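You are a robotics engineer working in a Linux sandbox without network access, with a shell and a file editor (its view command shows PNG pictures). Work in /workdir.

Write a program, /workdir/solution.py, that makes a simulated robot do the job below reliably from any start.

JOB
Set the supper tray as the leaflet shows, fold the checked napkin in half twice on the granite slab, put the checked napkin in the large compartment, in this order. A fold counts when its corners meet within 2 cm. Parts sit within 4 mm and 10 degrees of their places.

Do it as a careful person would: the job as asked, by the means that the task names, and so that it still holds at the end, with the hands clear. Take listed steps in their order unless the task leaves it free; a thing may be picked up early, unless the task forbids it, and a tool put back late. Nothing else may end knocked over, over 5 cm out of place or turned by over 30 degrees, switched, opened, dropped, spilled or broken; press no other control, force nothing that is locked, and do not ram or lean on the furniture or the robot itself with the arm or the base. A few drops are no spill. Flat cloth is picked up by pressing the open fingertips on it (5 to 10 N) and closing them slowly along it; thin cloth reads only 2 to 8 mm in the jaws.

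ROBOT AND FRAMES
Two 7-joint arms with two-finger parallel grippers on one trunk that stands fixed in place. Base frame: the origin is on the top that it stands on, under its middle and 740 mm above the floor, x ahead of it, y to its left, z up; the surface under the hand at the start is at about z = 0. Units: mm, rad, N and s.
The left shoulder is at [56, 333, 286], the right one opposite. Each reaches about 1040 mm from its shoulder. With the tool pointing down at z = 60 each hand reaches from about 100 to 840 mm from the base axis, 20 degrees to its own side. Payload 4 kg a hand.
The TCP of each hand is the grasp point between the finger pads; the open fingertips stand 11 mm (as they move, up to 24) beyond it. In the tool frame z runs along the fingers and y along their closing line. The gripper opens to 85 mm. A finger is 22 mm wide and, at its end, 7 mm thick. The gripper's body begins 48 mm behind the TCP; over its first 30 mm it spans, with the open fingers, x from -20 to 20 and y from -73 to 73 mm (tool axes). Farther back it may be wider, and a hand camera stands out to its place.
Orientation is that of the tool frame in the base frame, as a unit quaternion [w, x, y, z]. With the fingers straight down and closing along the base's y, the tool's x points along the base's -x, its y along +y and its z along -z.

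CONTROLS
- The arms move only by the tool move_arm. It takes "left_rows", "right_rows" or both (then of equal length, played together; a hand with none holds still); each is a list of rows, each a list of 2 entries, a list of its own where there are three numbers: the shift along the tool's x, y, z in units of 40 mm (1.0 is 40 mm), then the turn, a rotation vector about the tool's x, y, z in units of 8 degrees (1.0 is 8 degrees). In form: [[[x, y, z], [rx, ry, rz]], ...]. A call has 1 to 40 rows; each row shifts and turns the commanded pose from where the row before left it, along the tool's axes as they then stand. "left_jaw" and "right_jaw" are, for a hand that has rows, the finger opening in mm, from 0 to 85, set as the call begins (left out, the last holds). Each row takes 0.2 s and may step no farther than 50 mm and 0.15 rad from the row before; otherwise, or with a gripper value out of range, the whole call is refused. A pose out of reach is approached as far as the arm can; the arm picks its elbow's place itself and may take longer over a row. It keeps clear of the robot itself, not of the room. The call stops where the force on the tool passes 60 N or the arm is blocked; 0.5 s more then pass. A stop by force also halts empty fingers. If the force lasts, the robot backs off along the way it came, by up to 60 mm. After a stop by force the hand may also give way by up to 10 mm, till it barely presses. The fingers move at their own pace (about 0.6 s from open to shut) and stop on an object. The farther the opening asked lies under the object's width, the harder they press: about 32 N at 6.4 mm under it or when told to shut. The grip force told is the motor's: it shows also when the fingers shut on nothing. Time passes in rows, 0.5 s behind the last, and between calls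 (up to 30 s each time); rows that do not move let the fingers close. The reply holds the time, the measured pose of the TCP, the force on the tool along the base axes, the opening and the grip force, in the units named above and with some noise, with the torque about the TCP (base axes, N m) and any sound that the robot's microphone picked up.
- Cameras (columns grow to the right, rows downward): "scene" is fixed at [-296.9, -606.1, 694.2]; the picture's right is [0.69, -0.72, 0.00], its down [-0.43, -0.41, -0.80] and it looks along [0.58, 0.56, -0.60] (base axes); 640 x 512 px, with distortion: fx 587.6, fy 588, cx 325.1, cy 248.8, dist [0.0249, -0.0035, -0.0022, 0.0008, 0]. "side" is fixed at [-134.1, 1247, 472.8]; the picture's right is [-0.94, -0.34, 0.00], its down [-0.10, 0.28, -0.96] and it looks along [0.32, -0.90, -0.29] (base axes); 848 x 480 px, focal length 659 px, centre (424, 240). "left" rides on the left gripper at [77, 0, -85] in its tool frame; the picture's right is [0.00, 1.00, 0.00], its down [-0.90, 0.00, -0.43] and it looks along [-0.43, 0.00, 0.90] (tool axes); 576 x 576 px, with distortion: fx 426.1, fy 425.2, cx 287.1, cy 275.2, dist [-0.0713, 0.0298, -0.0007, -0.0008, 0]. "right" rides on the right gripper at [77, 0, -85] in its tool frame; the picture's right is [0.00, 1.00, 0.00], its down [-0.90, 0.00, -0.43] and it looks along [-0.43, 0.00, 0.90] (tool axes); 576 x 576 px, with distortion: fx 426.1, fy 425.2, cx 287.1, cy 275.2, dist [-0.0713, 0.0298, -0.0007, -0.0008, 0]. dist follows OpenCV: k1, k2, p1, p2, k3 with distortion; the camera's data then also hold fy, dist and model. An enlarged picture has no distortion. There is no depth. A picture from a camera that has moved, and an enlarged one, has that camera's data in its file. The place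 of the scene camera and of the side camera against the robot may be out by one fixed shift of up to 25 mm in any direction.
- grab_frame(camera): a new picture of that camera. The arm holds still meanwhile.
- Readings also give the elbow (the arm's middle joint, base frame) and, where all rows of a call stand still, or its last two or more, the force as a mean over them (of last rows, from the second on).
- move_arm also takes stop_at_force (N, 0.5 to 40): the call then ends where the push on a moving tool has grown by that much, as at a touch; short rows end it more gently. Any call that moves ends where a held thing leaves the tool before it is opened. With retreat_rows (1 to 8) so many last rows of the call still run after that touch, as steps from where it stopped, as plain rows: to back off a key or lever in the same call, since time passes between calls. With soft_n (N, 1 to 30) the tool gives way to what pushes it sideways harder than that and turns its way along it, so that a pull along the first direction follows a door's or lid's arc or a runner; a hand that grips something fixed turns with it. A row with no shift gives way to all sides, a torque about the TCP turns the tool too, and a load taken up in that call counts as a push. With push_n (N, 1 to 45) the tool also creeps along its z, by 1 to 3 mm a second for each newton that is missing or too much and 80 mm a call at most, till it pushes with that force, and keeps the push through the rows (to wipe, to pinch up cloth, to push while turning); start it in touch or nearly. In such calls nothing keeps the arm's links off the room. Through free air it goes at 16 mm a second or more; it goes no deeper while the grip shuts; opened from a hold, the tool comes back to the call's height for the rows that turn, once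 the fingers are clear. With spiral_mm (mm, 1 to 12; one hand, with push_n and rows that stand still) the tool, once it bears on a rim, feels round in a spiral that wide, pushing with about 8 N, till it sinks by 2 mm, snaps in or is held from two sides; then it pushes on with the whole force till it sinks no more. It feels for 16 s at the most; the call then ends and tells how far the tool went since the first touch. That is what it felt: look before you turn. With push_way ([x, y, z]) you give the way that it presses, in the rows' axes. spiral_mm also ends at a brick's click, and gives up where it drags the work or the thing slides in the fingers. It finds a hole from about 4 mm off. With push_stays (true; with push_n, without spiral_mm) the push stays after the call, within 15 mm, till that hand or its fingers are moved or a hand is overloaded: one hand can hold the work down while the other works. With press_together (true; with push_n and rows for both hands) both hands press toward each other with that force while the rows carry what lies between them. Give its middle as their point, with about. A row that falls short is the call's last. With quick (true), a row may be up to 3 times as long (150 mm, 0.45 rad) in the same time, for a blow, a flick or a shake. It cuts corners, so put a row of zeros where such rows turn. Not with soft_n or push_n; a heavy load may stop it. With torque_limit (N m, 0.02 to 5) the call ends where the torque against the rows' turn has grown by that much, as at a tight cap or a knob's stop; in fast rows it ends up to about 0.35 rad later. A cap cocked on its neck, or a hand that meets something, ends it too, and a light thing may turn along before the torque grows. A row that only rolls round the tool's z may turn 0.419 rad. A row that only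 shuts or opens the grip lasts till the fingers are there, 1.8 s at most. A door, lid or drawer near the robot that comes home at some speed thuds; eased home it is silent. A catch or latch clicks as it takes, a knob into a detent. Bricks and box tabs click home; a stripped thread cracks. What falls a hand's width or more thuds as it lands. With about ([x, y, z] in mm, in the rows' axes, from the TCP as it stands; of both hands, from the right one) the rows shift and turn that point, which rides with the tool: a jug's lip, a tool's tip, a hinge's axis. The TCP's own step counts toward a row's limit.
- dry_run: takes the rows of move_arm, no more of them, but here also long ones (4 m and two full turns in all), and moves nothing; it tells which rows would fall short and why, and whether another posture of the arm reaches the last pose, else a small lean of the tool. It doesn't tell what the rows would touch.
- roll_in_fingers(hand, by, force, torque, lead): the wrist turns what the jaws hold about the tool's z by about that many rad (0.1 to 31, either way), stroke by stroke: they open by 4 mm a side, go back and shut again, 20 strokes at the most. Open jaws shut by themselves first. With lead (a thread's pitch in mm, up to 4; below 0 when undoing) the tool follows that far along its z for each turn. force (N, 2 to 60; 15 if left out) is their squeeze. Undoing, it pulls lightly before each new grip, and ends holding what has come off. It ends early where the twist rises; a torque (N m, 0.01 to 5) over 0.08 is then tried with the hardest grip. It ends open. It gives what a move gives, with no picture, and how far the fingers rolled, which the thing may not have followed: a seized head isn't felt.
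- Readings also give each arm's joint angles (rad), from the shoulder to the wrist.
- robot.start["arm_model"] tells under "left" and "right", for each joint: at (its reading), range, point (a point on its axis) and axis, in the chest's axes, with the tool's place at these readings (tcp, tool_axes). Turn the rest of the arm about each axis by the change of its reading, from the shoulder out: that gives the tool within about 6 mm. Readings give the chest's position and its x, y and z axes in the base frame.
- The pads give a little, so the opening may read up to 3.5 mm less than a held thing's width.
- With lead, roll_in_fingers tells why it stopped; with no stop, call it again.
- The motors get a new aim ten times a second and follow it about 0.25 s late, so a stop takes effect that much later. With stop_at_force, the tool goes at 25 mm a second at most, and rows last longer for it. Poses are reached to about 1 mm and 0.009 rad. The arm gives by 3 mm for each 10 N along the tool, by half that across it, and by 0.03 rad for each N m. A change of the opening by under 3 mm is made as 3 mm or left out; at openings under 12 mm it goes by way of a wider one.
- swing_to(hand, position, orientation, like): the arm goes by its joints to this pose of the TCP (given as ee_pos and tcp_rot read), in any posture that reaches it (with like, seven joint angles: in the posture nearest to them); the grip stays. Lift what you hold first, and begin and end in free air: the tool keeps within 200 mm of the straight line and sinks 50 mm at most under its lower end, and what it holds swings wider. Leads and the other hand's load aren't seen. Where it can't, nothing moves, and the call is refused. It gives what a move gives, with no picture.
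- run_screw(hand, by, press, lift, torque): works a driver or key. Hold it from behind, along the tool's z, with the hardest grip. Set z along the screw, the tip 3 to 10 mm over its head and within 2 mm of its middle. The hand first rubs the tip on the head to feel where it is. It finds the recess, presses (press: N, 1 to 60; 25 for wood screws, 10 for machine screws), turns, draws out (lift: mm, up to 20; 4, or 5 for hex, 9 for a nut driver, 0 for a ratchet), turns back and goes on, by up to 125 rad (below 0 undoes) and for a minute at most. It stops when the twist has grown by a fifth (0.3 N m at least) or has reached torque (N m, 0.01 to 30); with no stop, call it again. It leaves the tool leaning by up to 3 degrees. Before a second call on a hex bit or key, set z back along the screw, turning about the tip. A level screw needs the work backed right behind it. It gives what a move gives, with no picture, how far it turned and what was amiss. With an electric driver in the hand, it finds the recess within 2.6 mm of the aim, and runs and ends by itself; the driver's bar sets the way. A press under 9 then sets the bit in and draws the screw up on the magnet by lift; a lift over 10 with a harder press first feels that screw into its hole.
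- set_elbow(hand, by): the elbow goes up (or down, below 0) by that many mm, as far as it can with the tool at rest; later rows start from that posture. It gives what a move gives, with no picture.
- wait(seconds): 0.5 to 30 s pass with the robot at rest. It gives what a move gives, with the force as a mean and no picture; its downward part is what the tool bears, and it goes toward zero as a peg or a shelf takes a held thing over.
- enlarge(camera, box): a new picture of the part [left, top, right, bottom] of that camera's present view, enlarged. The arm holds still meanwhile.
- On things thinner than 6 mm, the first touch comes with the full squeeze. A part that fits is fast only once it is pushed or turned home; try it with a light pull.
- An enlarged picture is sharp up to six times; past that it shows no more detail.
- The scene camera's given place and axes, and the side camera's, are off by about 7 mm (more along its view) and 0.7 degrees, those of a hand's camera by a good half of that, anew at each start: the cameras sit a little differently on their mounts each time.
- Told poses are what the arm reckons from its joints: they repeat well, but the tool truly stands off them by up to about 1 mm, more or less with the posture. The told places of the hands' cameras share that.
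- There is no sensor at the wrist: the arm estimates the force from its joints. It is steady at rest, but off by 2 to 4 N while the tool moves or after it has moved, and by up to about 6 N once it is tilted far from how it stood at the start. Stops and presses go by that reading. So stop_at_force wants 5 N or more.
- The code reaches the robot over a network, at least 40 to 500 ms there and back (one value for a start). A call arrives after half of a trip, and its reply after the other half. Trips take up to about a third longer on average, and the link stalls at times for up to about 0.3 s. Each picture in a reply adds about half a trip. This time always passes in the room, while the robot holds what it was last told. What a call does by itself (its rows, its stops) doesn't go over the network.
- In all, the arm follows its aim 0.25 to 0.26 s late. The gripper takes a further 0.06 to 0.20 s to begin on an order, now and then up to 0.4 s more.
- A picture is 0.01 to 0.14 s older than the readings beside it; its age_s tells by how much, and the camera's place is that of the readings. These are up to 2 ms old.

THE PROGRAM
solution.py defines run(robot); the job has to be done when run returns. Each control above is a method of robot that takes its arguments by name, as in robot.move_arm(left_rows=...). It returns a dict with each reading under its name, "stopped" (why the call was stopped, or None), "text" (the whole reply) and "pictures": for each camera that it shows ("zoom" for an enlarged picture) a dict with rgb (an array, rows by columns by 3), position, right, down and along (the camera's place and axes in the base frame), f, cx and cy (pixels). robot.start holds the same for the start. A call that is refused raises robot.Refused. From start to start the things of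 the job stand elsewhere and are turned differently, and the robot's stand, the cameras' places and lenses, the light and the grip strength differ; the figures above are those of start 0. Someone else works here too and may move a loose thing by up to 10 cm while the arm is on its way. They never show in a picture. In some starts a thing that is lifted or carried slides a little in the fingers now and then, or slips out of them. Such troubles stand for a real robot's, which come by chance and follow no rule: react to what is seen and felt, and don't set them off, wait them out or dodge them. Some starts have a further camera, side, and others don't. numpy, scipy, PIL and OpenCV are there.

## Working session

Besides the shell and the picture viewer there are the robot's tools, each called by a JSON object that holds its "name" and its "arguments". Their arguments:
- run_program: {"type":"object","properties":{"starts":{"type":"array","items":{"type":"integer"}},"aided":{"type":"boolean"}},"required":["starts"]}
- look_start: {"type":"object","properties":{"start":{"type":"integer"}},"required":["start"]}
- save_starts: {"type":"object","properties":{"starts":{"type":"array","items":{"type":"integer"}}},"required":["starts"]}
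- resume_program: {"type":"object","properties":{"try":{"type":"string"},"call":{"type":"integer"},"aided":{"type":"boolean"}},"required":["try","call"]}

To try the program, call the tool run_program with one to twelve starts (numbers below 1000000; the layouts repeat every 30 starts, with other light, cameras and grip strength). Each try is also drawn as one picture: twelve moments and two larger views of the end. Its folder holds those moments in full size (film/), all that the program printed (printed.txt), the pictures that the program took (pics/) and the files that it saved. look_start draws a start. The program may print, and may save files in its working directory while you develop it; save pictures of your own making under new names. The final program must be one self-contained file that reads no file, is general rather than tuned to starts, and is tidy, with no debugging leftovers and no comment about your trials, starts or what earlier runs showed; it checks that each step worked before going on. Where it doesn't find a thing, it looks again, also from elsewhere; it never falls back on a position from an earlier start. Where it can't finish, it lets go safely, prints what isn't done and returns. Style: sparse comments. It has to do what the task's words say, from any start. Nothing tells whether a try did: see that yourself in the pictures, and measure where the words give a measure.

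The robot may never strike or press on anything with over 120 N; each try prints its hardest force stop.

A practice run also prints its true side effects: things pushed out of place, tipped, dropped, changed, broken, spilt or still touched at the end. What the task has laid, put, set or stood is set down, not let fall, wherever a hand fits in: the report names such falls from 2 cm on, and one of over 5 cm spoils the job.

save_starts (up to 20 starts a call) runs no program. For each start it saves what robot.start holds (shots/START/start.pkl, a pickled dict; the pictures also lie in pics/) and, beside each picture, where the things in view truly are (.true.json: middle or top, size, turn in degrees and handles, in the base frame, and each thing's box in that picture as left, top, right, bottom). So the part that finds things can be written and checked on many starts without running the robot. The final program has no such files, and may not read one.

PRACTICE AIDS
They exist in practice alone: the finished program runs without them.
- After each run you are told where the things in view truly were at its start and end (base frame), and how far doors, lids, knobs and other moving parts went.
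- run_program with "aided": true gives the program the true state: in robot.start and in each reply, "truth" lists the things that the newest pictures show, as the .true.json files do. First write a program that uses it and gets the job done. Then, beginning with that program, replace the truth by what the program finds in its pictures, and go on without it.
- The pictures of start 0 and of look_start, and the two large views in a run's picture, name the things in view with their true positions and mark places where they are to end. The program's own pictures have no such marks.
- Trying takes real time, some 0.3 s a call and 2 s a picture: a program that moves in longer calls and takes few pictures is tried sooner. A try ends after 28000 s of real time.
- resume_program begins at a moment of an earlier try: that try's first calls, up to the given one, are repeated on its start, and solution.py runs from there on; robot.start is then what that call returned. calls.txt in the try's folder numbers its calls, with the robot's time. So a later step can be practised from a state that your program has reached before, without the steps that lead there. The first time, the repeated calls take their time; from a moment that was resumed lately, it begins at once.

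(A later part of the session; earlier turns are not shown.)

```bash
cd /workdir; wc -l dev/*.py; cat dev/a_motion.py
```

```text
   415 dev/a_motion.py
   225 dev/b_view.py
    66 dev/c_cloth.py
   192 dev/d_parts.py
   106 dev/e_setting.py
   219 dev/f_table.py
    39 dev/kin_test.py
    38 dev/x1.py
    69 dev/x10.py
    54 dev/x11.py
    57 dev/x12.py
    54 dev/x13.py
    44 dev/x14.py
    60 dev/x15.py
    66 dev/x16.py
    70 dev/x17.py
    66 dev/x18.py
    64 dev/x19.py
    23 dev/x2.py
     5 dev/x20.py
    51 dev/x21.py
     5 dev/x22.py
    15 dev/x3.py
    15 dev/x4.py
    20 dev/x5.py
    26 dev/x6.py
    31 dev/x7.py
    37 dev/x8.py
    30 dev/x9.py
   192 dev/xl.py
    91 dev/xlib.py
    49 dev/xm.py
   130 dev/xn.py
    49 dev/xp.py
  2673 total
from contextlib import suppress
from copy import copy
from functools import lru_cache
from itertools import product

import cv2
import numpy as np
from scipy import ndimage
from scipy.optimize import least_squares
from scipy.spatial.transform import Rotation

UP = np.array([0.0, 0.0, 1.0])
TOOL_DOWN = np.diag([-1.0, 1.0, -1.0])
STILL = [[0.0, 0.0, 0.0], [0.0, 0.0, 0.0]]
TIP = 24.0  # closed fingertips beyond the TCP
CAMERA = np.array([77.0, 0.0, -85.0])
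CAMERA_AXES = Rotation.from_matrix(np.array([[0, 1, 0], [-0.903, 0, -0.43], [-0.43, 0, 0.903]]).T).as_matrix()

# The tray in its own frame: x runs toward the rings, y toward the largest of them.
TRAY = (165.0, 140.0, 18.0)
TRAY_FLOOR, RING_TOP = 6.0, 16.2
RINGS = {"cup": (105.0, 88.0, 36.4), "dish": (105.0, 5.0, 27.0),
         "salt": (86.0, -58.0, 22.5), "pepper": (128.0, -105.0, 22.5)}
SPOON_PLACE = (-61.0, -107.0)
COMPARTMENT = (-56.0, 31.0)
SLAB_TOP = 8.0
CLUTTER_TOP = 36.0
LEAFLET = 210  # half its width


class Trouble(Exception):
    """A step that did not work out."""


def unit(v):
    v = np.asarray(v, float)
    return v / max(np.linalg.norm(v), 1e-9)


def norm(v):
    return float(np.linalg.norm(v))


def at(xy, z):
    return np.array([xy[0], xy[1], z], float)


def heading(v):
    return float(np.degrees(np.arctan2(v[1], v[0])))


def way(degrees):
    return np.array([np.cos(np.radians(degrees)), np.sin(np.radians(degrees)), 0.0])


def wrap(degrees):
    return (degrees + 180.0) % 360.0 - 180.0


def turn(axis, degrees):
    return Rotation.from_rotvec(unit(axis) * np.radians(degrees)).as_matrix()


def tool(yaw, pitch=0.0):
    """Fingers down with the camera facing `yaw`; pitch swings the fingertips that way."""
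    return turn(UP, yaw) @ turn([0, -1, 0], pitch) @ TOOL_DOWN


def compose(a, b):
    return a[0] + a[1] @ b[0], a[1] @ b[1]


def inverse(pose):
    return -pose[1].T @ pose[0], pose[1].T


def raised(pose, by):
    return pose[0] + by * UP, pose[1]


def reach_of_tips(gap):
    return float(np.interp(gap, [0, 20, 40, 60, 85], [23.7, 23.9, 21.9, 18.5, 10.6]))


def disc(radius):
    return cv2.getStructuringElement(cv2.MORPH_ELLIPSE, (2 * radius + 1,) * 2)


def hand_boxes(gap):
    """Fingers, linkage, palm, camera and wrist as boxes in the tool frame."""
    tip, half = reach_of_tips(gap), gap / 2
    finger = [((-11, 11), (half, half + 7.5), (tip - 17, tip)),
              ((-12, 12), (half, half + 19), (tip - 42, tip - 17)),
              ((-19, 19), (half * 0.6, 46 + half * 0.64), (-80, tip - 42))]
    mirrored = [(x, (-y[1], -y[0]), z) for x, y, z in finger]
    return finger + mirrored + [((-32, 32), (-42, 42), (-150, -58)), ((45, 112), (-28, 28), (-135, -68)),
                                ((-46, 46), (-46, 46), (-350, -150)), ((40, 90), (-46, 46), (-190, -140))]


@lru_cache(maxsize=None)
def hand_points(gap):
    points = []
    for box in hand_boxes(gap):
        step = 8 if box[2][1] > -20 else 14 if box[2][1] > -50 else 28
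        lines = [np.linspace(a, b, int(np.ceil((b - a) / step)) + 1) for a, b in box]
        points += [p for p in product(*lines) if any(v in ends for v, ends in zip(p, box))]
    return np.array(points)


def subdivide(pose, poses, step, twist=0.13):
    """The poses with enough others between them to keep each step short."""
    p0, r0 = pose
    out = []
    for p1, r1 in poses:
        rot = Rotation.from_matrix(r0.T @ r1).as_rotvec()
        n = int(max(1, np.ceil(norm(p1 - p0) / step), np.ceil(norm(rot) / twist)))
        between = Rotation.from_rotvec(np.arange(1, n + 1)[:, None] / n * rot).as_matrix()
        out += [(p0 + (p1 - p0) * (i + 1) / n, r0 @ between[i]) for i in range(n)]
        p0, r0 = p1, r1
    return out


class Room:
    """What the hands have to keep clear of."""

    def __init__(self):
        self.posts = {"trunk": [((0, 0), 52, 115), ((48, 11), 26, 115), ((48, -11), 26, 115), ((-50, 0), 70, 900)]}
        self.leaflets = []
        self.tray = self.clutter = None

    def on_tray(self, xy, z=0.0):
        return at(self.tray, z) + turn(UP, self.tray[2]) @ at(xy, 0)

    def level(self, point):
        return TRAY_FLOOR * np.all(np.abs((point - at(self.tray, 0)) @ turn(UP, self.tray[2]))[:2] < TRAY[:2])

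    def distance(self, points, spare=()):
        x, y, z = points[..., 0], points[..., 1], points[..., 2]
        found = [np.maximum(np.hypot(x - place[0], y - place[1]) - radius, z - top)
                 for name, posts in self.posts.items() if name not in spare for place, radius, top in posts]
        for foot, yaw in self.leaflets:
            back, aside = (points - foot) @ way(yaw), np.abs((points - foot) @ way(yaw + 90))
            found += [np.maximum.reduce([0.44 * z - 0.9 * back, aside - LEAFLET - 6, z - 268]) - 6, 185 - back]
        if self.tray is not None and "tray" not in spare:
            local = np.abs((points - at(self.tray, 0)) @ turn(UP, self.tray[2]))
            found.append(np.maximum.reduce([local[..., 0] - TRAY[0], local[..., 1] - TRAY[1], z - TRAY[2]]))
        if self.clutter is not None and "clutter" not in spare:
            corner, step, away = self.clutter
            cells = np.clip(np.rint((points[..., :2] - corner) / step).astype(int), 0, np.array(away.shape) - 1)
            found.append(np.maximum(away[cells[..., 0], cells[..., 1]], z - CLUTTER_TOP))
        found.append(z + 999 if "table" in spare else z - 11)
        return np.minimum.reduce(found)

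    def clearance(self, poses, gap, spare=(), load=None):
        shape = hand_points(int(np.ceil(gap / 5) * 5))
        shape = shape if load is None else np.vstack([shape, load])
        return min(float(self.distance(shape @ r.T + p, spare).min()) for p, r in poses)


class Chain:
    """Kinematics of one arm, for many postures at once."""

    def __init__(self, start, side):
        model = start["arm_model"][side]
        origin, chest = np.array(start["chest position"]), np.array(start["chest axes"])
        self.rest = np.array(model["at"])
        self.limits = np.array(model["range"])
        self.points = np.array(model["point"]) @ chest + origin
        self.axes = np.array([unit(a) for a in model["axis"]]) @ chest
        self.tcp = np.array(model["tcp"]) @ chest + origin
        self.frame = Rotation.from_matrix((np.array(model["tool_axes"]) @ chest).T).as_matrix()
        self.skews = [np.cross(np.eye(3), a) for a in self.axes]
        self.base, self.shoulder = self.points[:2]

    def forward(self, q):
        r, t = np.tile(np.eye(3), (len(q), 1, 1)), np.zeros((len(q), 3))
        points, axes = np.zeros((2, len(q), 7, 3))
        for i, k in enumerate(self.skews):
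            points[:, i], axes[:, i] = r @ self.points[i] + t, r @ self.axes[i]
            d = (q[:, i] - self.rest[i])[:, None, None]
            r = r @ (np.eye(3) + np.sin(d) * k + (1 - np.cos(d)) * (k @ k))
            t = points[:, i] - r @ self.points[i]
        return r @ self.tcp + t, r @ self.frame, points, axes

    def approach(self, q, pose, rounds):
        """Least joint motion toward a pose, as the arm's own controller goes."""
        for i in range(rounds + 1):
            p, r, points, axes = self.forward(q)
            error = np.hstack([(pose[0] - p) / 300,
                               Rotation.from_matrix(pose[1] @ r.transpose(0, 2, 1)).as_rotvec()])
            if i == rounds:
                return q, np.linalg.norm(error, axis=1) * 300, points
            jac = np.concatenate([np.cross(axes, p[:, None] - points) / 300, axes], axis=2)
            gram = jac.transpose(0, 2, 1) @ jac + 1e-4 * np.eye(6)
            dq = (jac @ np.linalg.solve(gram, error[..., None]))[..., 0]
            q = q + dq / np.maximum(1, np.abs(dq).max(axis=1, keepdims=True) / 0.4)

    def strain(self, q, miss, points):
        """0 for an easy posture; 1 and more is not to be used."""
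        room = np.minimum(q - self.limits[:, 0], self.limits[:, 1] - q)
        room[:, 3] = np.minimum(room[:, 3], (q[:, 3] - 0.25) / 2)
        tight = np.array([0.35, 0.25, 0.35, 0.03, 0.35, 0.08, 0.35])
        easy = np.array([0.9, 0.8, 0.9, 0.14, 0.9, 0.3, 0.8])
        joints = np.clip((easy - room) / (easy - tight), 0, None).max(axis=1)
        elbow = np.clip((520 - points[:, 3, 2]) / 260, 0, None)
        return np.maximum.reduce([joints, elbow, np.clip(miss / 2 - 0.5, 0, None)])

    def stretch(self, pose):
        """A quick guess at the strain, from the wrist's distance to the shoulder."""
        span = norm(pose[0] - 310 * pose[1][:, 2] - self.shoulder)
        return max((330 - span) / 85, (span - 620) / 95, 0)

    def postures(self, pose):
        wrist = pose[0] - 310 * pose[1][:, 2] - self.base
        lean = heading(np.cross(self.axes[1], UP))
        q1 = self.rest[0] + np.radians(wrap(heading(wrist) - lean)) * np.sign(self.axes[0, 2])
        seeds = np.array([[q1 + 0.5 * s * k, 0.6, s, 1.6, 0.0, q6, q7] for s, k in
                          ((0, 0), (0.7, 1), (0.7, -1), (-0.7, 1), (-0.7, -1))
                          for q6 in (0.9, -0.4) for q7 in (-1.5, 1.5)])
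        q, miss, points = self.approach(seeds, pose, 22)
        q = np.radians(wrap(np.degrees(q)))
        return q[(self.strain(q, miss, points) < 1) & (q[:, 1] > -0.6)]

    def follow(self, q, poses, spare=0):
        """The worst strain on the way through the poses but the first few, from each posture in q."""
        worst = np.zeros(len(q))
        for i, pose in enumerate(poses):
            before = q
            q, miss, points = self.approach(q, pose, 2)
            if i < min(spare, len(poses) - 1):
                continue
            jump = np.clip(np.abs(q - before).max(axis=1) / 0.35 - 1, 0, None)
            worst = np.maximum.reduce([worst, self.strain(q, miss, points), jump])
            if worst.min() >= 1:
                break
        return worst

    def plan(self, poses, near):
        """The posture from which the poses are followed best, and its strain."""
        q = self.postures(poses[0])
        if not len(q):
            return None, np.inf
        strain = self.follow(q, subdivide(poses[0], poses, 40))
        rank = strain + 0.02 * np.linalg.norm(q - near, axis=1) + 0.08 * np.abs(q[:, 2]) + 9 * (strain >= 1)
        best = int(np.argmin(rank))
        return q[best], float(strain[best])


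class Hand:
    """One arm with its gripper and camera."""

    def __init__(self, robot, readings, room, side):
        self.robot, self.readings, self.room, self.side = robot, readings, room, side
        self.chain = Chain(robot.start, side)
        self.mount, self.wood, self.calibrated = np.zeros(6), None, False
        room.posts[side] = [(self.chain.base, 55, 360)]

    def read(self, name):
        return np.array(self.readings[f"{self.side}_{name}"], float)

    @property
    def pose(self):
        w, x, y, z = self.read("tcp_rot")
        return self.read("ee_pos"), Rotation.from_quat([x, y, z, w]).as_matrix()

    @property
    def joints(self):
        return self.read("joint angles")

    @property
    def gap(self):
        return float(self.read("finger_gap"))

    def call(self, control, **arguments):
        reply = getattr(self.robot, control)(**arguments)
        self.readings.update(reply)
        return reply

    def rows(self, rows, jaw=None, **options):
        if jaw is not None:
            options[f"{self.side}_jaw"] = float(np.clip(jaw, 0, 85))
        return self.call("move_arm", **{f"{self.side}_rows": rows}, **options)

    def stay(self, count=1, **options):
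        return self.rows([STILL] * count, **options)

    def move(self, poses, step=40.0, settle=0, **options):
        """Through the poses in straight lines; returns why it was stopped, or None."""
        p0, r0 = self.pose
        rows = []
        for p, r in subdivide((p0, r0), poses, step):
            spin = np.degrees(Rotation.from_matrix(r0.T @ r).as_rotvec())
            rows.append([(r0.T @ (p - p0) / 40).tolist(), (spin / 8).tolist()])
            p0, r0 = p, r
        rows += [STILL] * settle
        for i in range(0, len(rows), 40):
            reply = self.rows(rows[i:i + 40], **options)
            if reply["stopped"]:
                return reply["stopped"]
            if "out of reach" in reply["text"] and norm(self.pose[0] - p0) > 4:
                return "out of reach"
        return None

    def swing(self, pose, q):
        x, y, z, w = Rotation.from_matrix(pose[1]).as_quat()
        try:
            return not self.call("swing_to", hand=self.side, position=pose[0].tolist(),
                                 orientation=[w, x, y, z], like=q.tolist())["stopped"]
        except self.robot.Refused:
            return False

    def polar(self, pose):
        """A pose as seen from the arm's base: bearing, radius, height, yaw and lean."""
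        p, r = pose
        bearing = heading(p - self.chain.base)
        r = turn(UP, -bearing) @ r
        lean = unit(np.cross(r[:, 2], UP)) * np.degrees(np.arccos(np.clip(-r[2, 2], -1, 1)))
        yaw = heading((turn(lean, -norm(lean)) @ r)[:, 0])
        return np.array([bearing, norm((p - self.chain.base)[:2]), p[2], yaw, lean[0], lean[1]])

    def cartesian(self, polar):
        bearing, radius, z, yaw, *lean = polar
        return (at(self.chain.base + radius * way(bearing), z),
                turn(UP, bearing) @ turn([*lean, 0], norm(lean)) @ tool(yaw + 180))

    def arc(self, a, b):
        count = int(np.abs((b - a) / [8, 80, 80, 20, 12, 12]).max()) + 1
        return [self.cartesian(a + (b - a) * i / count) for i in range(count + 1)]

    def travel(self, poses, jaw=None):
        """Takes the empty hand to the first pose, in a posture that can follow the others."""
        gap = max(self.gap, jaw or 0)
        here, there = self.polar(self.pose), self.polar(poses[0])
        limit = np.clip(self.chain.plan(poses, self.joints)[1] + 0.15, 0.6, 0.97)
        margin = min(15, self.room.clearance([self.pose, poses[0]], gap) - 2)

        def over(polar, z, radii=None):
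            radius, lean = (polar[1], polar[4:]) if radii is None else (np.clip(polar[1], *radii), (0, 0))
            return np.array([polar[0], radius, max(z, polar[2]), polar[3], *lean])

        def free(path):
            return self.room.clearance(subdivide(path[0], path, 30), gap) > margin

        def climbs(polar):
            paths = [self.arc(over(polar, min(polar[2] + 70, 190)), over(polar, 350, radii))
                     for radii in ((340, 480), (250, 480), (0, 600))]
            paths.append([self.cartesian(over(polar, 200))])
            return [path for path in paths if free([self.cartesian(polar)] + path)]

        outs, backs = climbs(here), [path[::-1] + poses[:1] for path in climbs(there)]
        paths = [self.arc(over(here, z), over(there, z)) + poses[:1] for z in (100, 150, 230, 330)]
        paths += [out + self.arc(self.polar(out[-1]), self.polar(back[0])) + back for out, back in zip(outs[:1], backs)]
        for path in paths:
            steps = subdivide(self.pose, path + poses[1:], 40)
            if free([self.pose] + path) and self.chain.follow(self.joints[None], steps, 3)[0] < limit:
                break
        else:
            plans = [(*self.chain.plan(back + poses[1:], self.joints), back) for back in backs]
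            plans = [plan for plan in plans if plan[0] is not None]
            if not outs or not plans:
                raise Trouble("no free way for the arm")
            q, _, path = min(plans, key=lambda plan: max(plan[1], 0.99))
            self.move(outs[0])
            for yaw in (0, 90, -90, None):
                if self.swing(path[0], q):
                    break
                if yaw is None:
                    raise Trouble("the arm can't swing there")
                between = self.cartesian([np.clip((here[0] + there[0]) / 2, -45, 45), 420, 400, yaw, 0, 0])
                self.swing(between, self.chain.plan([between], (q + self.joints) / 2)[0])
        stop = self.move(path, step=45, jaw=jaw)
        if stop:
            raise Trouble(f"the arm was stopped on its way: {stop}")

    def park(self):
        rest = self.cartesian([105 if self.side == "left" else -105, 400, 350, 0, 0, 0])
        if norm(self.pose[0] - rest[0]) > 30:
            self.travel([rest])

    def back_off(self, jaw, by):
        """Opens the fingers where they are and takes them straight up."""
        self.stay(jaw=jaw)
        self.move([raised(self.pose, by)], step=20)

    def easiest(self, options, gap, spare=(), margin=4.0):
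        """Of (cost, poses, ...) options the best one that is free and in reach, or None."""
        best, least = None, np.inf
        for option in sorted(options, key=lambda o: o[0]):
            if option[0] >= least:
                break
            if self.room.clearance(option[1], gap, spare) > margin:
                strain = self.chain.plan(option[1], self.joints)[1]
                if strain < 0.95 and option[0] + max(strain - 0.3, 0) < least:
                    best, least = option, option[0] + max(strain - 0.3, 0)
        return best

    def picture(self):
        return View(self.call("grab_frame", camera=self.side)["pictures"][self.side], self)

    def look_at(self, target, distance, yaws=range(0, 360, 30), leans=(0, 12, 25, 40), raise_by=12.0):
        """A picture with the target above the fingers, from as nearly overhead as can be."""
        aside = np.cross(UP, unit(at(target - self.chain.base, 0)))
        options = []
        for yaw, lean, sign in product(yaws, leans, (-1, 1)):
            if lean or sign > 0:
                tilt = turn(aside, sign * lean)
                r = tilt @ tool(yaw, raise_by - 25.5)
                p = target + distance * tilt[:, 2] - r @ CAMERA
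                spin = abs(self.polar((p, r))[3] - self.polar(self.pose)[3])
                options.append((lean / 60 + spin / 900, [(p, r)]))
        best = self.easiest(options, 85, margin=22)
        if best is None:
            raise Trouble("no place to look from")
        self.travel(best[1], jaw=85)
        return self.picture()
```

```bash
cd /workdir; cat dev/e_setting.py dev/f_table.py
```

```text
class Move:
    """A way to bring a part to its place: the hand, the part's pose in the tool frame, and its path."""

    LEVELS = np.array([34.0, 50.0, 76.0, 92.0, 120.0, 170.0])

    def __init__(self, hand, part, hold, goal):
        self.hand, self.part, self.hold, self.goal = hand, part, hold, goal
        self.path = None

    def tool_at(self, pose):
        return compose(pose, inverse(self.hold))

    def poses(self):
        start = self.tool_at(self.part.pose)
        hover = raised(start, self.part.top - self.part.tips + 28)
        return [hover, start] + [self.tool_at(pose) for pose in self.path + [self.goal]]

    def route(self, spin, via):
        """The lowest free path by way of a point, with the wrist turning by `spin`, and its cost."""
        (a, turned), b, room = self.part.pose, self.goal[0], self.hand.room
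        legs = np.cumsum([0, norm((via - a)[:2]), norm((b - via)[:2])]) + [0, 1, 2]
        run = np.linspace(0, legs[2], int((legs[2] + abs(spin)) / 20) + 2)
        feet = np.stack([np.interp(run, legs, [a[i], via[i], b[i]]) for i in (0, 1)] + [0 * run], axis=1)
        bearings = np.unwrap([heading(p - self.hand.chain.base) for p in feet], period=360)
        flat = [(p, turn(UP, yaw) @ turned) for p, yaw in zip(feet, bearings - bearings[0] + spin * run / legs[2])]
        shape = np.vstack([(hand_points(int(self.part.width)) - self.hold[0]) @ self.hold[1], self.part.shape])
        points = np.array([shape @ r.T + p for p, r in flat])
        clear = np.array([room.distance(points + z * UP, (self.part.name,)).min(axis=1) for z in self.LEVELS])
        first, last = np.searchsorted(self.LEVELS, [a[2] + 22, b[2] + 22])
        need = np.minimum.reduce([max(clear[first, 0] - 2, 1) + run / 6, max(clear[last, -1] - 2, 1) + run[::-1] / 6,
                                  np.full(len(run), 13)])
        free = clear >= need
        free[:first, 0] = free[:last, -1] = False
        if not free.any(axis=0).all():
            return np.inf, None
        heights = ndimage.maximum_filter1d(self.LEVELS[np.argmax(free, axis=0)], 3)
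        return (heights - 29).mean() * legs[2], [raised(pose, z) for pose, z in zip(flat, heights)]

    def find_path(self, spin):
        a, b = self.part.pose[0], self.goal[0]
        vias = [(a + b) / 2 + k * unit(np.cross(UP, b - a)) for k in (0, 70, -70, 150, -150)]
        vias += [b + 130 * way(k) for k in (120, 160, 200)] + [a + 90 * way(k) for k in (0, 180, 270)]
        routes = sorted((self.route(spin, via) for via in vias), key=lambda route: route[0])
        for _, self.path in routes[:4]:
            if self.path and self.hand.chain.plan(self.poses(), self.hand.joints)[1] < 0.9:
                return True
        return False


def grips(hand, part):
    """The free ways for a hand to take a part: cost and the part's pose in the tool frame."""
    found = []
    pitches = sorted({sign * p for p in part.pitches for sign in (1, -1)})
    for yaw, pitch, side in product(part.grip_yaws(), pitches, (1, -1) if part.rim else (0,)):
        r = tool(yaw, pitch)
        pad = part.pose[0] + side * part.rim * r[:, 1] + (part.tips - 10 * r[2, 2] + 11 * abs(r[2, 0])) * UP
        pose = pad - (reach_of_tips(part.width) - 10) * r[:, 2], r
        cost = stance(hand, part, pose, part.opening)
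        if cost < np.inf:
            found.append((cost + abs(pitch) / 50, compose(inverse(pose), part.pose)))
    return sorted(found, key=lambda f: f[0])


def stance(hand, part, pose, gap):
    """The cost of having the fingers at a part in this pose."""
    stretch = hand.chain.stretch(pose)
    if stretch >= 1:
        return np.inf
    room = hand.room.clearance([pose, raised(pose, 30)], gap, (part.name, "table", "tray", *part.under))
    return 0.6 * stretch + max(0.0, 1 - room / 22) if room > 3 else np.inf


def plan_move(hands, part, place, yaw, shunned=()):
    """The easiest way to take the part to a place, turned to `yaw` if its turn matters."""
    options = []
    for hand in hands:
        sweep = wrap(heading(place - hand.chain.base) - heading(part.pose[0] - hand.chain.base))
        if part.period:
            need = yaw - heading(part.pose[1][:, 0]) - sweep
            spins = [need % part.period + k * part.period for k in range(-3, 3)]
        else:
            spins = range(-180, 181, 30)
        for cost, hold in grips(hand, part):
            cost += 0.4 * (hand is not hands[0])
            cost += sum(np.trace(part.pose[1] @ hold[1].T @ r.T) > 2.2 for h, r in shunned if h is hand)
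            options += [(cost + abs(spin) / 400, False, hand, hold, spin, sweep) for spin in spins if abs(spin) < 250]

    tried = []
    while options and len(tried) < 25:
        cost, judged, hand, hold, spin, sweep = options.pop(int(np.argmin([o[0] for o in options])))
        move = Move(hand, part, hold, (place, turn(UP, spin + sweep) @ part.pose[1]))
        ends = move.tool_at(part.pose), move.tool_at(move.goal)
        if not judged:
            cost += stance(hand, part, ends[1], part.width + 16)
            if cost < np.inf:
                options.append((cost, True, hand, hold, spin, sweep))
            continue
        a, b = map(hand.polar, ends)
        b[3] = a[3] + spin
        if hand.chain.plan(hand.arc(a, b), hand.joints)[1] < 0.95:
            if move.find_path(spin):
                return move
            tried.append(move)
    return None


class Table:
    """The two hands and what is known of the things on the table."""

    def __init__(self, robot):
        self.room, readings = Room(), dict(robot.start)
        self.hands = [Hand(robot, readings, self.room, side) for side in ("left", "right")]
        self.parts = make_parts()
        self.slab = None

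    def nearest(self, point):
        return sorted(self.hands, key=lambda hand: norm((hand.chain.base - point)[:2]))

    def use(self, hand):
        """Parks the other hand; at first use, learns from the tray how the camera sits."""
        for other in self.hands:
            if other is not hand:
                other.park()
        if self.room.tray is None or hand.calibrated:
            return []
        middle = at(self.room.tray, 12)
        views = [hand.look_at(middle, 440, heading(hand.chain.base - middle) + turned + np.arange(-40, 41, 20), raise_by=6)
                 for turned in (-80, 0, 80)]
        place, mount, share = fit_tray([self.bare(view) for view in views], self.room.tray, hand.mount, True)
        if share < 0.5:
            raise Trouble("the tray doesn't show where it was seen")
        self.room.tray, hand.mount, hand.calibrated = place, mount, True
        return views

    def bare(self, view):
        """The view without the parts on the tray."""
        view = copy(view)
        view.free = view.free.copy()
        for part in self.parts:
            if part.pose and self.room.level(part.pose[0]):
                view.hide(part.body())
        return view

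    def overview(self, offset=0):
        views = []
        for hand in self.hands:
            for other in self.hands:
                if other is not hand:
                    other.park()
            for bearing in offset + np.array([-55, 0, 55]):
                with suppress(Trouble):
                    views.append(hand.look_at(at(hand.chain.base + 370 * way(bearing), 0), 620, [bearing + 180], raise_by=6))
            if hand.wood is None and any(view.hand is hand for view in views):
                hand.wood = wood_colour([view for view in views if view.hand is hand])
        return views

    def survey(self, offset):
        """Finds the tray, the leaflets, the napkin and the parts from high above."""
        room = self.room
        room.posts["unseen"] = [((400, 0), 2000, 280)]
        views = self.overview(offset)
        del room.posts["unseen"]
        fits = [fit_tray([min(views, key=lambda view: norm(view.position - at(guess, 0)))], guess, np.zeros(6), False)
                for guess in spot_tray(views)[:3]]
        room.tray = max(fits, key=lambda fit: fit[2])[0]
        room.leaflets, self.slab = spot_leaflets(views, room.tray), spot_napkin(views)
        if self.slab is None or not room.leaflets:
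            raise Trouble("the napkin or the leaflet wasn't found")
        self.hands = self.nearest(room.on_tray((0, 100)))
        views += self.use(self.hands[0])
        for view in views:
            view.seat(view.hand.mount)
        room.leaflets = spot_leaflets([view for view in views if view.hand.calibrated], room.tray, room.leaflets)
        for part in self.parts:
            self.search(part, views)
        room.clutter = spot_clutter(views, room, self.slab)

    def note(self, part, pose):
        part.pose = pose
        self.room.posts[part.name] = part.posts()

    def search(self, part, views):
        pose, share = find_part(views, part, self.room)
        if share < 0.5:
            raise Trouble(f"the {part.name} wasn't found")
        self.note(part, pose)

    def notice(self, view, part, sought=True):
        """Brings the part's pose up to date; False if the picture doesn't show it."""
        if not sought and view.sample(part.body()[None], view.free).mean() < 0.9:
            return False
        pose, share = fit_part(view, part, part.pose, (4, 4, 0, 0, 0, 3))
        if share < 0.75:
            other = find_part([view], part, self.room, part.pose[0])
            pose, share = other if other[1] > max(share, 0.55 if sought else 0.7) else (pose, share)
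        if share < 0.8 and sought:
            other = fit_part(view, part, pose, (4, 4, 4, 5, 5, 3))
            pose, share = other if other[1] > share + 0.15 else (pose, share)
        if share > 0.55:
            self.note(part, part.turned(view, pose))
        return share > 0.55

    def look_for(self, part):
        """Looks at the part from above, and farther round if it has gone."""
        hand = self.hands[0] if norm(part.pose[0] - self.hands[0].chain.base) < 700 else self.nearest(part.pose[0])[0]
        self.use(hand)
        for distance in (330, 480, None, 330):
            if distance is None:
                self.search(part, self.overview(12))
                self.use(hand)
                continue
            view = hand.look_at(part.pose[0], distance)
            for other in self.parts:
                if other is not part and not other.placed:
                    self.notice(view, other, sought=False)
            if self.notice(view, part):
                return
        raise Trouble(f"the {part.name} wasn't found")

    def see_tray(self, hand, view):
        """Brings the tray's place up to date from a near picture."""
        place, _, share = fit_tray([self.bare(view)], self.room.tray, hand.mount, False, (12, 7, 4, 3))
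        if share > 0.4 and norm((place - self.room.tray)[:2]) < 6 and abs(place[2] - self.room.tray[2]) < 2:
            return place
        return self.room.tray

    def place_of(self, part, tray=None):
        if part.under:
            return self.parts[0].pose[0] + (self.parts[0].top - 7) * UP
        tray = self.room.tray if tray is None else tray
        spot = RINGS[part.name][:2] if part.name in RINGS else SPOON_PLACE
        return at(tray, TRAY_FLOOR) + turn(UP, tray[2]) @ at(spot, 0)

    def take(self, move):
        """Grips the part as planned; False if it has moved or the fingers missed it."""
        hand, part, planned = move.hand, move.part, move.part.pose
        hand.travel(move.poses(), jaw=part.opening)
        for _ in range(3):
            before = part.pose
            if not self.notice(hand.picture(), part) or apart(part.pose, planned, part.period) > 9:
                return False
            if apart(part.pose, before, part.period) < 2.5:
                break
        hover, grasp = move.poses()[:2]
        before = part.pose
        hand.move([hover])
        if not hand.move([grasp], step=5, stop_at_force=8):
            pose, share = fit_part(hand.picture(), part, before, (4, 4, 0, 0, 0, 2))
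            if share > 0.4 and apart(pose, before, None) < 5:
                hand.stay(jaw=0)
                if abs(hand.gap - part.width) < 4.5:
                    return True
                hand.stay(jaw=part.opening)
        hand.move([hover], step=20)
        return False

    def put(self, move):
        """Carries the part to its place and seats it; False if it slipped out or doesn't sit."""
        hand, part = move.hand, move.part
        lost = hand.move(move.poses()[2:-1], step=25) or hand.gap < part.width - 4
        part.pose = compose(hand.pose, move.hold)
        if lost:
            self.note(part, (at(part.pose[0], self.room.level(part.pose[0])), part.pose[1]))
            hand.back_off(part.opening, 70)
            return False
        view = hand.picture()
        give = (4, 1, 1.5 if isinstance(part, Spoon) else 4, 1, 3 if part.rim else 1.5, 1)
        pose, share = fit_part(view, part, part.pose, give, hand.pose)
        if share > 0.4:
            part.pose, move.hold = pose, compose(inverse(hand.pose), pose)
        tray = self.see_tray(hand, view)
        seat = move.tool_at((self.place_of(part, tray) + part.bias, move.goal[1]))
        hand.move([raised(seat, 15)], step=10, settle=1)
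        hand.move([raised(seat, -5)], step=2, stop_at_force=6)
        if hand.pose[0][2] - seat[0][2] > 2 and not isinstance(part, Spoon):
            hand.stay(3, push_n=9, spiral_mm=3, push_way=(hand.pose[1].T @ -UP).tolist())
        high = hand.pose[0][2] - seat[0][2]
        self.note(part, (self.place_of(part, tray), move.goal[1]))
        hand.back_off(part.width + 16, part.top - part.tips + 28)
        hand.stay(jaw=part.opening)
        return self.sits(hand, part, high)

    def sits(self, hand, part, high=0.0):
        """Whether the part is seen in its place. Nothing guides the spoon, so its aim is corrected."""
        loose = isinstance(part, Spoon)
        view = hand.look_at(self.room.on_tray((0, -70), 12), 330) if loose else hand.picture()
        pose, share = fit_part(view, part, part.pose, (4, 4, 0.3, 3 * (not loose), 3 * (not loose), 3))
        if share < 0.5:
            return False
        self.note(part, part.turned(view, pose))
        off = at(pose[0] - self.place_of(part, self.see_tray(hand, view)), 0)
        lean = np.degrees(np.arccos(min(pose[1][2, 2], 1)))
        twist = (heading(part.pose[1][:, 0]) - self.room.tray[2] + 60) % 120 - 60 if part.period else 0
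        if loose and 2.2 < norm(off) < 6:
            part.bias = part.bias - 0.8 * off
        return norm(off) < (2.2 if loose else 2.8) and lean < 3.5 and abs(twist) < 6

    def set_part(self, part):
        shunned = []
        for attempt in range(10):
            move = None
            try:
                self.look_for(part)
                move = plan_move(self.hands, part, self.place_of(part), self.room.tray[2], shunned)
                if move is None:
                    raise Trouble(f"no way to take the {part.name} to its place")
                self.use(move.hand)
                if self.take(move) and self.put(move):
                    part.placed = True
                    return
            except Trouble:
                if attempt >= 6:
                    raise
                self.room.clutter = self.room.clutter if move else None
                if move:
                    shunned.append((move.hand, move.tool_at(part.pose)[1]))
        raise Trouble(f"the {part.name} doesn't sit in its place")


def apart(a, b, period):
    """How far two poses of a part differ, with a degree of turn as a millimetre."""
    twist = abs((heading(a[1][:, 0]) - heading(b[1][:, 0]) + 180) % 360 - 180) if period == 360 else 0
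    return max(norm(a[0] - b[0]), twist)
```

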